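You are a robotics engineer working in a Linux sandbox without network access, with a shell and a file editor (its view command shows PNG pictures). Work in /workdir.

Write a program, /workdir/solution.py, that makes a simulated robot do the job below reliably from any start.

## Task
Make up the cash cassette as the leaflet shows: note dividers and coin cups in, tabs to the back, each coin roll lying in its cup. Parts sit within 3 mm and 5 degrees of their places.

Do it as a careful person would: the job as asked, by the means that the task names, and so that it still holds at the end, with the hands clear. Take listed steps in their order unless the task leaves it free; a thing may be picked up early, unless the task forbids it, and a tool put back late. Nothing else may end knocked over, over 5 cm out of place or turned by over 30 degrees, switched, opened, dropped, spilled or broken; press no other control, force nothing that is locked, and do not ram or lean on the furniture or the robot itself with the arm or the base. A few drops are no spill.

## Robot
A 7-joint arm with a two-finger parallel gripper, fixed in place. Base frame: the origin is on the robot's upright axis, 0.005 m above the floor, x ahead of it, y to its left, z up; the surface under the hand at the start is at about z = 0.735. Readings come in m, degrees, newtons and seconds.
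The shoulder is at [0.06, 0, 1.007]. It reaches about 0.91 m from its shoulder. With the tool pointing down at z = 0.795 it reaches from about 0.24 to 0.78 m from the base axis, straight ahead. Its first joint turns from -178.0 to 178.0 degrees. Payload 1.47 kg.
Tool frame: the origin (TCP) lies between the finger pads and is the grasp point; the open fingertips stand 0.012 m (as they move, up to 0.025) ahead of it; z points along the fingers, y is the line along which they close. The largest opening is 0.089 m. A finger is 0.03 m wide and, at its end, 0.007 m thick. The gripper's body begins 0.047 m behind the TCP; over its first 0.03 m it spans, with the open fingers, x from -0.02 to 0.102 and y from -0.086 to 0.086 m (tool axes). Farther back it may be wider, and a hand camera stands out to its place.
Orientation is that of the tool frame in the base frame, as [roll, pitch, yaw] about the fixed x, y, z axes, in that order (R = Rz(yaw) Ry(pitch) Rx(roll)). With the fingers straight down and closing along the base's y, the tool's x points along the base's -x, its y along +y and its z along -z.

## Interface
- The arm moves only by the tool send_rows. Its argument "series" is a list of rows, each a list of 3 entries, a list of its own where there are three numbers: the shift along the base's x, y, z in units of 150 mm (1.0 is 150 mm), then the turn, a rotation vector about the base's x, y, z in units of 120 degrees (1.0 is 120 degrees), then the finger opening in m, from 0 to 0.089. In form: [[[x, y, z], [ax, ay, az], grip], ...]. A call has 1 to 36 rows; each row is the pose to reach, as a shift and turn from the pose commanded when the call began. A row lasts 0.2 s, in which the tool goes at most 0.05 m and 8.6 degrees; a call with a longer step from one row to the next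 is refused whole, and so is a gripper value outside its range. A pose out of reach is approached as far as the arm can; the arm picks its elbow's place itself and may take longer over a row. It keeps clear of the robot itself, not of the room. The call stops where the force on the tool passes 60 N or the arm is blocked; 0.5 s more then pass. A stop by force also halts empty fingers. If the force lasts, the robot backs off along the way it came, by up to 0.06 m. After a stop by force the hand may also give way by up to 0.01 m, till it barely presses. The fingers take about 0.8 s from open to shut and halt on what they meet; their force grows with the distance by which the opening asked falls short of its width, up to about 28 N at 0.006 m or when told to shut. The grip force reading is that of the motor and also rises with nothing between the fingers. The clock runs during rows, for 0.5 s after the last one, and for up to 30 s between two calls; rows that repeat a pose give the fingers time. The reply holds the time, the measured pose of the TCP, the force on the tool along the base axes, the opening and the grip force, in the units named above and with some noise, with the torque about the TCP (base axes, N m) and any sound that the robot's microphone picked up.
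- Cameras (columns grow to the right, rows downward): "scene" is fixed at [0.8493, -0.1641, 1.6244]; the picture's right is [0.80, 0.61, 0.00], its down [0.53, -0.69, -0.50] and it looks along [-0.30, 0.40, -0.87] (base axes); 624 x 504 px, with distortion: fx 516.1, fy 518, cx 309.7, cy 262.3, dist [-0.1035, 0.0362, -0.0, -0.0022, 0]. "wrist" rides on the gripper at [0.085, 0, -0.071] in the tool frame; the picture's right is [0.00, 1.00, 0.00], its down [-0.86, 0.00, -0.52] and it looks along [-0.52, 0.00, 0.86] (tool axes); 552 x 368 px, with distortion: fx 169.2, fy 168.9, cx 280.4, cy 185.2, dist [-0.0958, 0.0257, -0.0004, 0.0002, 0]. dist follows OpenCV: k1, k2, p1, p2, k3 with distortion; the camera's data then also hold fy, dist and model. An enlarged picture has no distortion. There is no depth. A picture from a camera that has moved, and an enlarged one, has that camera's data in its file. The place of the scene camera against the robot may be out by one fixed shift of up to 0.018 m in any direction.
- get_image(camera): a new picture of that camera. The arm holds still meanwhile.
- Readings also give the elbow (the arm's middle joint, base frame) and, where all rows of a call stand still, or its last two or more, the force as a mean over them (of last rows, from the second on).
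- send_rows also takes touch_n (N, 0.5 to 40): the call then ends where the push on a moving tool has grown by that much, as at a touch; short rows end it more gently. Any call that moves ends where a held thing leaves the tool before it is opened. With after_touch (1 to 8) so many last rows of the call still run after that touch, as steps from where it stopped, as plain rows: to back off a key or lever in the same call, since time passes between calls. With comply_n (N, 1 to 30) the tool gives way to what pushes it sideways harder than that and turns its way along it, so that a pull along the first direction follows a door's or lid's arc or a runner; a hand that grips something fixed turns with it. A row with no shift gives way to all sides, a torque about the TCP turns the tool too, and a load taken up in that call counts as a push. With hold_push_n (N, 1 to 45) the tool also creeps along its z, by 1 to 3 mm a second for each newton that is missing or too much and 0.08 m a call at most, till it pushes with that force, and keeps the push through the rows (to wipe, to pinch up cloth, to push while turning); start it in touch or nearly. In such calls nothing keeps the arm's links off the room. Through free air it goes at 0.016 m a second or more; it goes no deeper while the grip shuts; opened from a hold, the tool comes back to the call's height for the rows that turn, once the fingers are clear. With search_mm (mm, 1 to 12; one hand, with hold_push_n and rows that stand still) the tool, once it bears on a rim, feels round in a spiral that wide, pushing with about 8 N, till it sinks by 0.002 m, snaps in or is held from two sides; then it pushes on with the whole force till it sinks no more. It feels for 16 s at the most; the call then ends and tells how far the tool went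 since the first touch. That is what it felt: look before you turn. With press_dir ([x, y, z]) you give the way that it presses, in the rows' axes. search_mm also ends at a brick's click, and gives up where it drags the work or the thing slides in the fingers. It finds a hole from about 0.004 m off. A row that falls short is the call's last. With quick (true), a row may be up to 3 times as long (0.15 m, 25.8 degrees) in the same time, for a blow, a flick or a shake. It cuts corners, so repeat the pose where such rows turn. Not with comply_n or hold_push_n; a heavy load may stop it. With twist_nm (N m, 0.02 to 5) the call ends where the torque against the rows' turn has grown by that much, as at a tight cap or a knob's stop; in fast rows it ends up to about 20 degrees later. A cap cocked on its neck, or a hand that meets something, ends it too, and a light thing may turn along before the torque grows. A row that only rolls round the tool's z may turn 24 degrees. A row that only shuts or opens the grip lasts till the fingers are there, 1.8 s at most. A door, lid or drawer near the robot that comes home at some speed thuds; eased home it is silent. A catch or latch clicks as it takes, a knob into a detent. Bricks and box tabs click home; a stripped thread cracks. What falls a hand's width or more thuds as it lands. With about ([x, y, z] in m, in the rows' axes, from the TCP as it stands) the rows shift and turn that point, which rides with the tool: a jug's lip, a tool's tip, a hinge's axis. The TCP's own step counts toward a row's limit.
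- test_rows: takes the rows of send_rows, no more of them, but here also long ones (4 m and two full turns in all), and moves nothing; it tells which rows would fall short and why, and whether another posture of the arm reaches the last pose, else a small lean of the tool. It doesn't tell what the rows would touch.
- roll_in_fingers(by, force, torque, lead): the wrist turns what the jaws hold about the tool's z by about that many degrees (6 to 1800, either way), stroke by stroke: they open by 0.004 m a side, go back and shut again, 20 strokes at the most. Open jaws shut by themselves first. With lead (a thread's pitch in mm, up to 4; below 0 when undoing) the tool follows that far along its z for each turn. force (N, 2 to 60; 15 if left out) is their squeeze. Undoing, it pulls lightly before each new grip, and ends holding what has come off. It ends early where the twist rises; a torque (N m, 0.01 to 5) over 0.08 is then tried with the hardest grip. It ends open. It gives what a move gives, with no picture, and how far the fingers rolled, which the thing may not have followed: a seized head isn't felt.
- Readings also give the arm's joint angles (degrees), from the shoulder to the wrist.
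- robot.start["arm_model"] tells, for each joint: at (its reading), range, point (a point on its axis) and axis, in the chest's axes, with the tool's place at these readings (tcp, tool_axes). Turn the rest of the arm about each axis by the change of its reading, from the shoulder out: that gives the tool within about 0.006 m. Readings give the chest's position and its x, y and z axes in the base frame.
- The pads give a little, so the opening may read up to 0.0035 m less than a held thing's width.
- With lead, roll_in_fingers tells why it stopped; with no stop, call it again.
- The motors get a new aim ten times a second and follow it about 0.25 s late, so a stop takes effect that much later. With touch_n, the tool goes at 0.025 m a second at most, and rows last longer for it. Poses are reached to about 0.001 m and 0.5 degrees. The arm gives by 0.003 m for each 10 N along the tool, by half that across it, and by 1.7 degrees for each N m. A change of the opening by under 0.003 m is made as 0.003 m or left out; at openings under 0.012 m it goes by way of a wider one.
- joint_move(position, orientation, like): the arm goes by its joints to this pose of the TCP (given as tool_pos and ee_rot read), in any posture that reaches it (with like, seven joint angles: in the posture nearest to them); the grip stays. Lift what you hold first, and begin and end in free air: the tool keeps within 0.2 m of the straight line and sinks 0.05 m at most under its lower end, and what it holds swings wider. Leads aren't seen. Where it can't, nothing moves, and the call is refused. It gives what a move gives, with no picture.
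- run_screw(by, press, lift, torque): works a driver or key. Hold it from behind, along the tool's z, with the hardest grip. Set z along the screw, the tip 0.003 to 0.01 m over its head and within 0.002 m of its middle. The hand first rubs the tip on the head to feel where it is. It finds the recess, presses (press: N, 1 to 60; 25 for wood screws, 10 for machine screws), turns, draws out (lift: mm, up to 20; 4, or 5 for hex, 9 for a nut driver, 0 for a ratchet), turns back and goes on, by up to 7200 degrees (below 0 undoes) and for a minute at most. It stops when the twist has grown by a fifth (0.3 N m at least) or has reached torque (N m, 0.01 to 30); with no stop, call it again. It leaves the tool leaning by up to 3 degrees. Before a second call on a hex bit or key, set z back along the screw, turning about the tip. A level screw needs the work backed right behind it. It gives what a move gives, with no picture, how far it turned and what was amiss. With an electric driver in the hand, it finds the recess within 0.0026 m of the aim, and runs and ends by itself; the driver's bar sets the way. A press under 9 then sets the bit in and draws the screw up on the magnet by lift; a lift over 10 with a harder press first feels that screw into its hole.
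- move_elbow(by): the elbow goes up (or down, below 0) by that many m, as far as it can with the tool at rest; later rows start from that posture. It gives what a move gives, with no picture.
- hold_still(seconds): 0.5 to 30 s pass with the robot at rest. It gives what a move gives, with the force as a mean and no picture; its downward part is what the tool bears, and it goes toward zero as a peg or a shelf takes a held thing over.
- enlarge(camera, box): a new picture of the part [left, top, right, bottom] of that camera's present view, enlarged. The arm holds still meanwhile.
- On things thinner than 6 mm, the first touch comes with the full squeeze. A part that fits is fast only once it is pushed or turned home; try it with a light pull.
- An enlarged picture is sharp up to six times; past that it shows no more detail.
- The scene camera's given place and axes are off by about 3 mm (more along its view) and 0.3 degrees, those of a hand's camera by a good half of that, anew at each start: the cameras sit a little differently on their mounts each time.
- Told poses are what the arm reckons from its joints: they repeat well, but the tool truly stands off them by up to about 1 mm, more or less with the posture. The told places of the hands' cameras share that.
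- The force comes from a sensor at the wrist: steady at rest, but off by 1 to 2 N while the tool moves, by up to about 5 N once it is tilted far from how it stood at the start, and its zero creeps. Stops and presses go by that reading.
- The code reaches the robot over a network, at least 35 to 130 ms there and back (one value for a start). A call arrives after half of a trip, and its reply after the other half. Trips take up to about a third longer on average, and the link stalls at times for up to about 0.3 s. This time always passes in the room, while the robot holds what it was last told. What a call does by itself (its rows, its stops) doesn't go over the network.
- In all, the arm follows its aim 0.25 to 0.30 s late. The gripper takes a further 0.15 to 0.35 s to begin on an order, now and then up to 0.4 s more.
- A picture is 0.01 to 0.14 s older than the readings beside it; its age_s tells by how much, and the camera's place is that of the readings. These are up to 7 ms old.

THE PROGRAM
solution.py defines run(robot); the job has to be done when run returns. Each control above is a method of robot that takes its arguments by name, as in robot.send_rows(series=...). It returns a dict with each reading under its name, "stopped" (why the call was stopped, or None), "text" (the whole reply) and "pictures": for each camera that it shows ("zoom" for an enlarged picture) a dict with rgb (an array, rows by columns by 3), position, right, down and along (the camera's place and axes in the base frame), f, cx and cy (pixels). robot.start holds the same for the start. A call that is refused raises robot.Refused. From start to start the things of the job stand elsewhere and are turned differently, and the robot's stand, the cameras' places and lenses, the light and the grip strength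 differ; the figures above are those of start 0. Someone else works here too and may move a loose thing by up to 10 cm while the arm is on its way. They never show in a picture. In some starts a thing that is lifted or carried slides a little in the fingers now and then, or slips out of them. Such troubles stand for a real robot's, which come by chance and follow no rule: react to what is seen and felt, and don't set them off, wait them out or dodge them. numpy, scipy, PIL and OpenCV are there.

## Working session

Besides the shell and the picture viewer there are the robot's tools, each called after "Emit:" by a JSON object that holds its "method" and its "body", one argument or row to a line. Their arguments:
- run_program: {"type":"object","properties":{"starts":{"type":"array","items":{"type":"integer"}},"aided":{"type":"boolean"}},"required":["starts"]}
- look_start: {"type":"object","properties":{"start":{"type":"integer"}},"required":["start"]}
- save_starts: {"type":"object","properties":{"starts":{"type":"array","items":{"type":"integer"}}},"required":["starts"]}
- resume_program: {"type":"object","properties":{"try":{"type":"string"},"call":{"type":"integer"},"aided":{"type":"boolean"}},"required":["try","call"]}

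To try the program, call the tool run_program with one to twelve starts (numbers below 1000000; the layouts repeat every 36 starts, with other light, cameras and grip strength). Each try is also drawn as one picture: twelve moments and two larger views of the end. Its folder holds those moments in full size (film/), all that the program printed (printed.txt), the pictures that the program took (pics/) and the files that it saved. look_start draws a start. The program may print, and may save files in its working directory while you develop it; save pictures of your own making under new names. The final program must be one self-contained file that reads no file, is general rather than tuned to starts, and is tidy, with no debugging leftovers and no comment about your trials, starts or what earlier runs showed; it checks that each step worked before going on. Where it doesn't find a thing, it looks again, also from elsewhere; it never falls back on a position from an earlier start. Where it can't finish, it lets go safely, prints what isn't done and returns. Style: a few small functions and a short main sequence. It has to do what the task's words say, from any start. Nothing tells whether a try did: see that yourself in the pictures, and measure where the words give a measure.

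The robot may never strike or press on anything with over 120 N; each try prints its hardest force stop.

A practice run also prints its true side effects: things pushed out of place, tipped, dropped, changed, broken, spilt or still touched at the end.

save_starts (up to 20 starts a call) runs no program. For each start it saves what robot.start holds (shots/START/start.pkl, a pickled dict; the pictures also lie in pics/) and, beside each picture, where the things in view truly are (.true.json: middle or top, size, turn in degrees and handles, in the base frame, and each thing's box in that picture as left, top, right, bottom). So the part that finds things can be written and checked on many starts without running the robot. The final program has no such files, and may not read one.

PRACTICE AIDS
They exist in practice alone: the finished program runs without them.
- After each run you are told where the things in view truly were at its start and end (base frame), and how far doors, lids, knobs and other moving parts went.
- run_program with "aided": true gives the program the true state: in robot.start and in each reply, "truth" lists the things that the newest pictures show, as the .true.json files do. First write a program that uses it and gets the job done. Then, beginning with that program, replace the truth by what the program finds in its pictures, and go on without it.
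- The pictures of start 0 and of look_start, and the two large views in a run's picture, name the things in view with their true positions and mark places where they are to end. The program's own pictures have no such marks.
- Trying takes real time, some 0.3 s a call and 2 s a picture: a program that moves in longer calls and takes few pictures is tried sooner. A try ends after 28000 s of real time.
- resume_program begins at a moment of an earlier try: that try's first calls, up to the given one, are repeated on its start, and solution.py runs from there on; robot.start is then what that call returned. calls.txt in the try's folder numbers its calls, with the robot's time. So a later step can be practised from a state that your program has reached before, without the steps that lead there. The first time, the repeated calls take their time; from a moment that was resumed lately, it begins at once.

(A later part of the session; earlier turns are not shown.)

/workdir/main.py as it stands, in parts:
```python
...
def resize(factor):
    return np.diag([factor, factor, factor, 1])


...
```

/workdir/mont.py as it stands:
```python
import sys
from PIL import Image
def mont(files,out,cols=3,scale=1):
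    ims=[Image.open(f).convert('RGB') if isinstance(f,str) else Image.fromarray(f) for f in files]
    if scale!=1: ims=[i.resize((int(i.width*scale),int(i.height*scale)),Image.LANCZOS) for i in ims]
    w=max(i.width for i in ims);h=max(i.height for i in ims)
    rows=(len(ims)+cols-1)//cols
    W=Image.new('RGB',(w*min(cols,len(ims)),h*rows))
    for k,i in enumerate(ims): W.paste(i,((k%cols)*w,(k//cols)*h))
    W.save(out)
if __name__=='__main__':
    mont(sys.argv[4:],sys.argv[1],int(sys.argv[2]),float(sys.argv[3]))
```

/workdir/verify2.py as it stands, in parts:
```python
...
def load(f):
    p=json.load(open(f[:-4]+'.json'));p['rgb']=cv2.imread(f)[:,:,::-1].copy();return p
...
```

View /workdir/v/a.png

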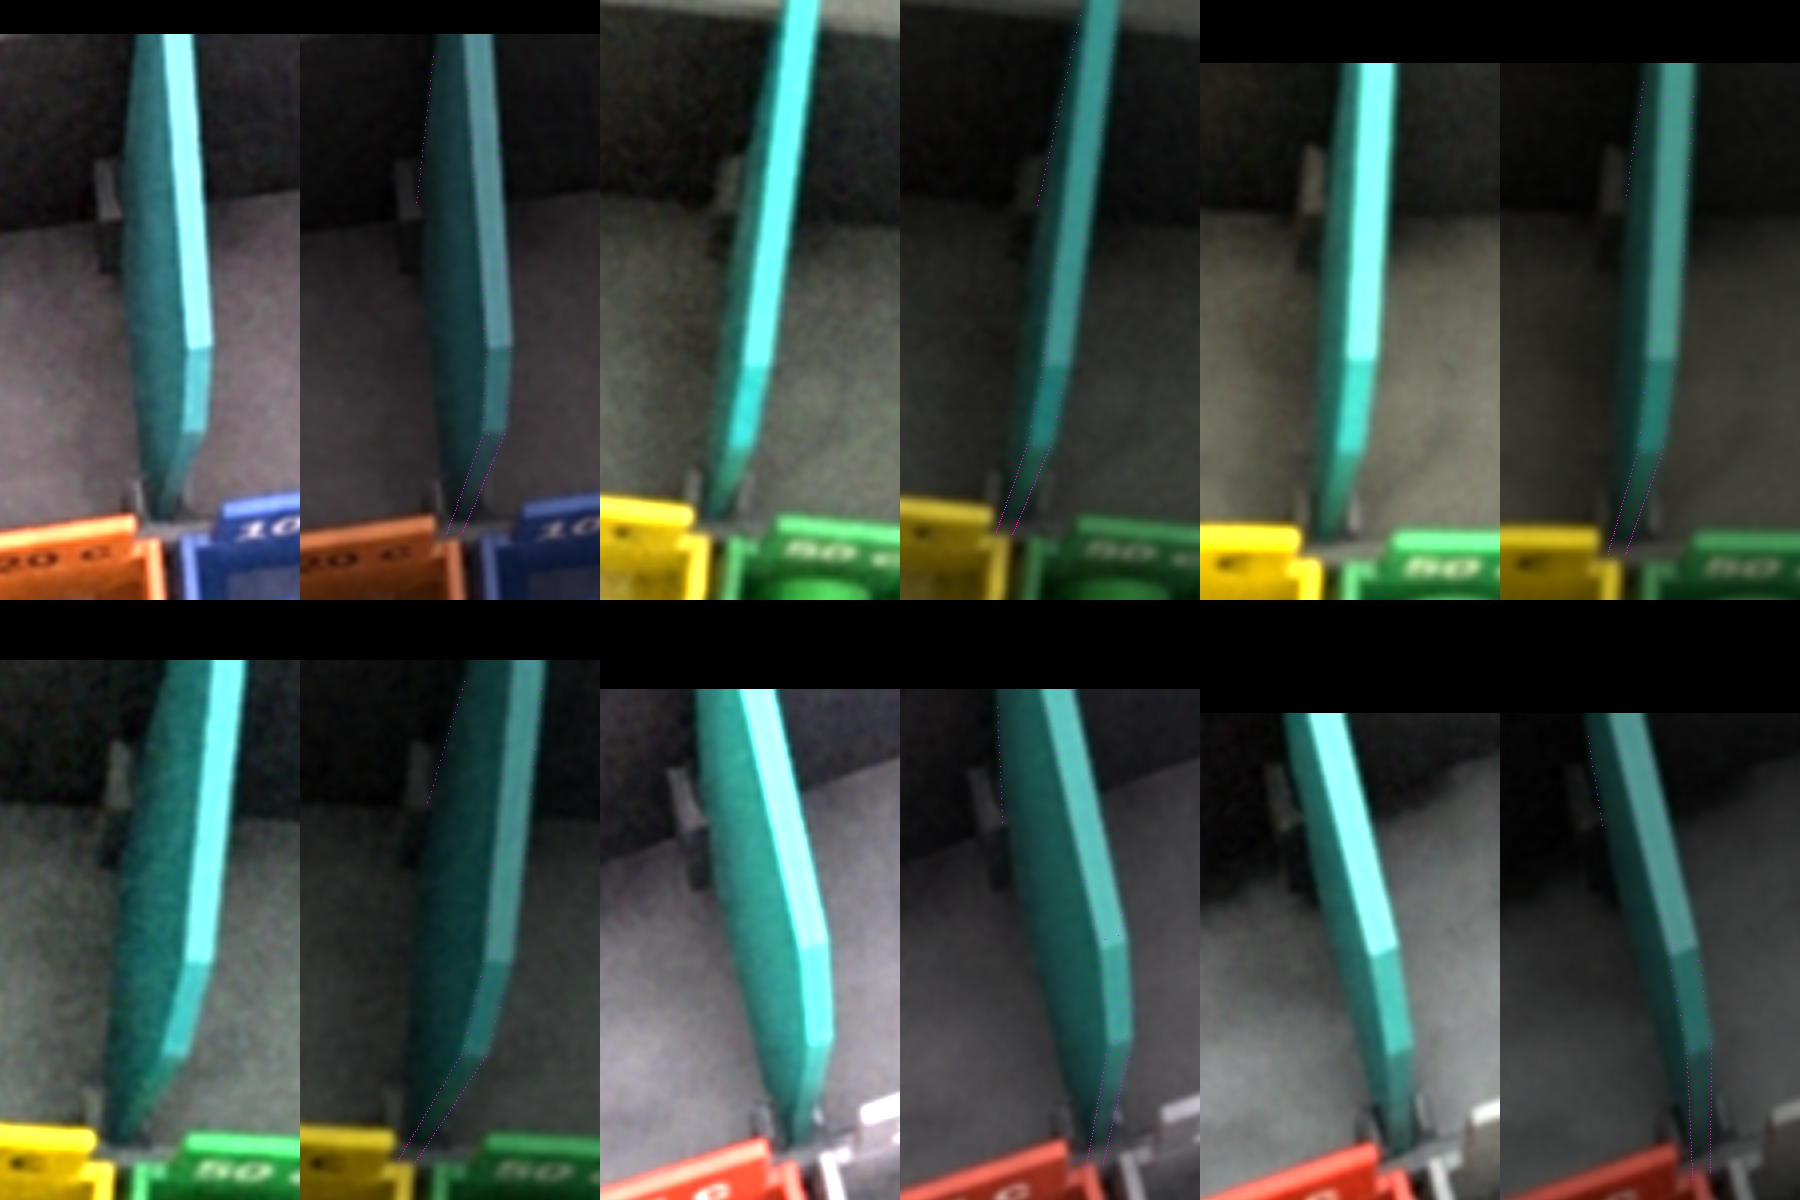

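```bash
cd /workdir && cmp solution.py runs/028_start141/solution.py && cmp solution.py main.py && echo "solution.py is the tested file"; grep -n -E "open\(|pickle|imwrite|imread|truth" solution.py; python3 - <<'E'
import glob,json,cv2,numpy as np
from mont import mont
ims=[]
for d in sorted(glob.glob('runs/028*')):
    msgs=[l.strip() for l in open(d+'/printed.txt') if ':' in l]
    if not msgs: continue
    fs=sorted(glob.glob(d+'/pics/*_zoom.png'));J=[json.load(open(f[:-4]+'.json')) for f in fs]
    near=[abs(j['f']-J[0]['f'])>1 for j in J]
    calls=[int(l.split()[0]) for l in open(d+'/calls.txt') if 'enlarge' in l]
    lone=[i for i in range(9,len(fs)-1) if near[i] and not near[i-1] and not near[i+1]]
    print(d,msgs,[(calls[i],calls[i+1]) for i in lone])
    for i,m in zip(lone,msgs):
        for k in (i,i+1):
            im=cv2.resize(cv2.imread(fs[k])[:,:,::-1],(330,220),interpolation=cv2.INTER_AREA).copy()
            cv2.putText(im,(d[-3:]+' '+m)[:44] if k==i else 'after',(3,14),0,.42,(255,255,0));ims.append(im)
mont(ims,'v/b.png',6)
E
```

```text
solution.py is the tested file
runs/028_start142 ['1 cent cup: it has been moved', '10 cent roll: the arm was stopped on its way'] [(274, 278), (409, 417)]
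runs/028_start144 ['2 euro cup: it has been moved'] [(112, 115)]
runs/028_start146 ['10 cent cup: the fingers met something on the way down', '1 cent roll: it has been moved'] [(254, 258), (571, 574)]
runs/028_start148 ['note divider 1: the arm was stopped on its way', '10 cent roll: the arm was stopped on its way'] [(23, 29), (408, 415)]
runs/028_start149 ['50 cent cup: the arm was stopped on its way', '2 cent cup: the arm was stopped on its way', '10 cent roll: the arm was stopped on its way'] [(139, 145), (243, 251), (387, 394)]
runs/028_start150 ['50 cent cup: the arm was stopped on its way'] [(151, 158)]
runs/028_start153 ['1 euro cup: the arm was stopped on its way'] [(120, 127)]
```

View /workdir/v/b.png

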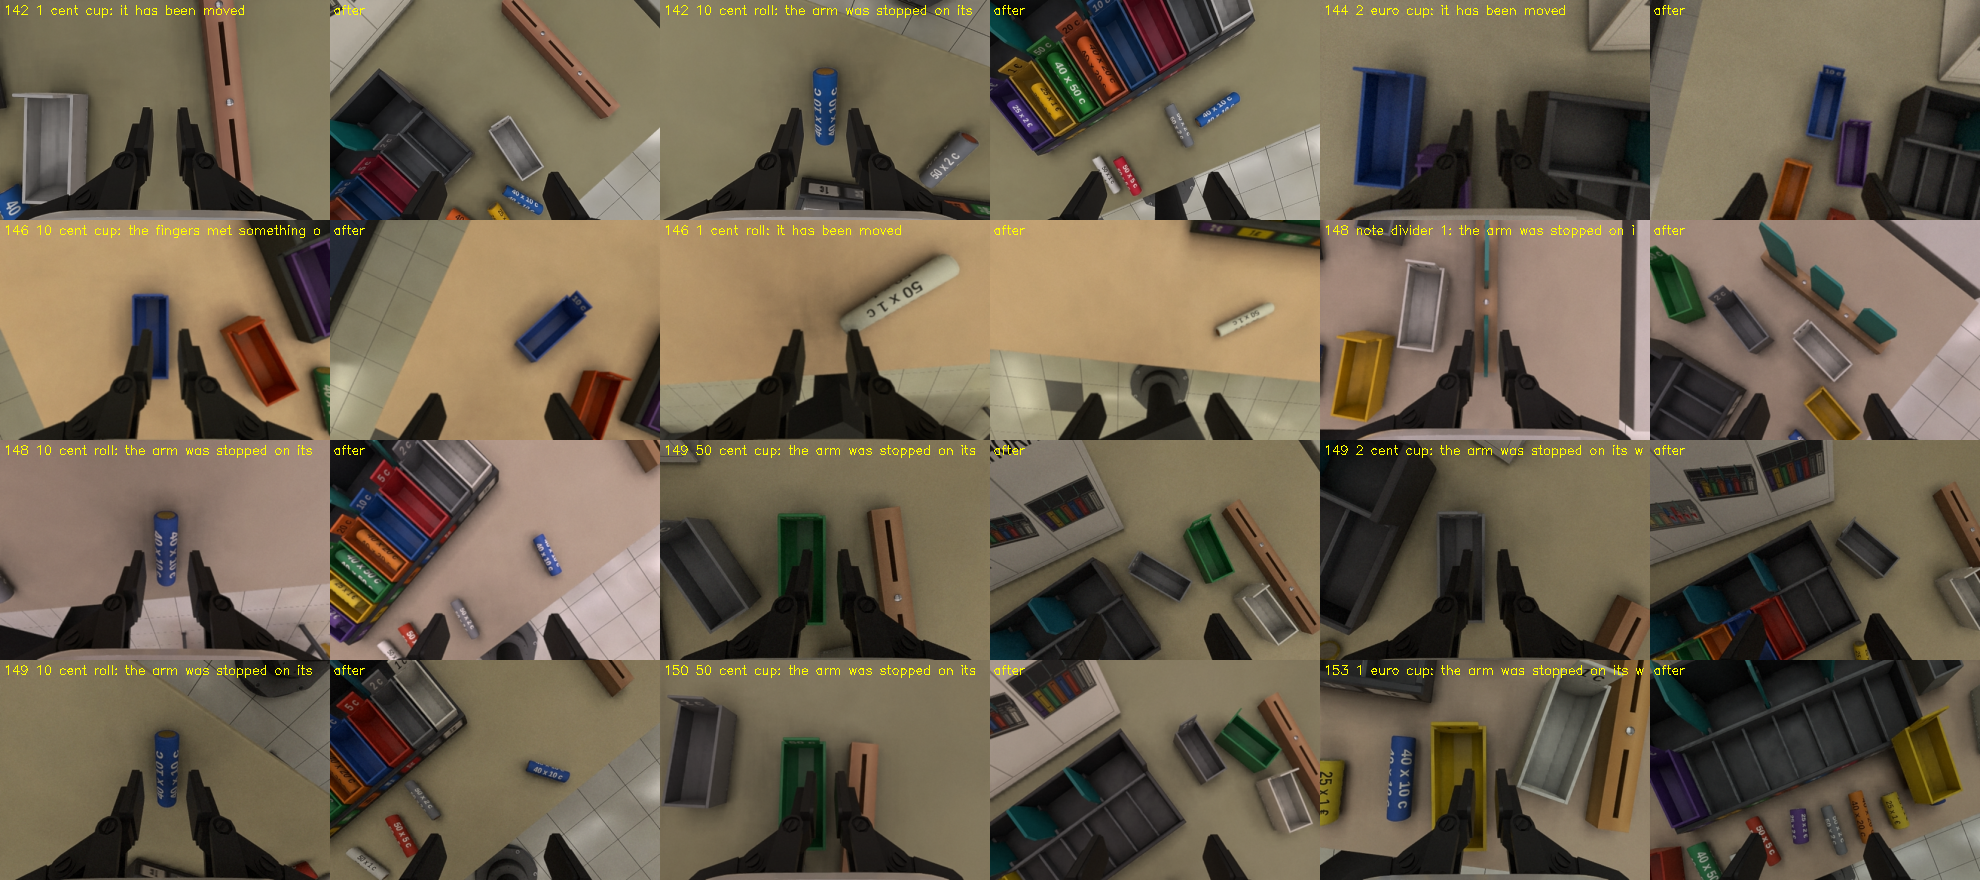

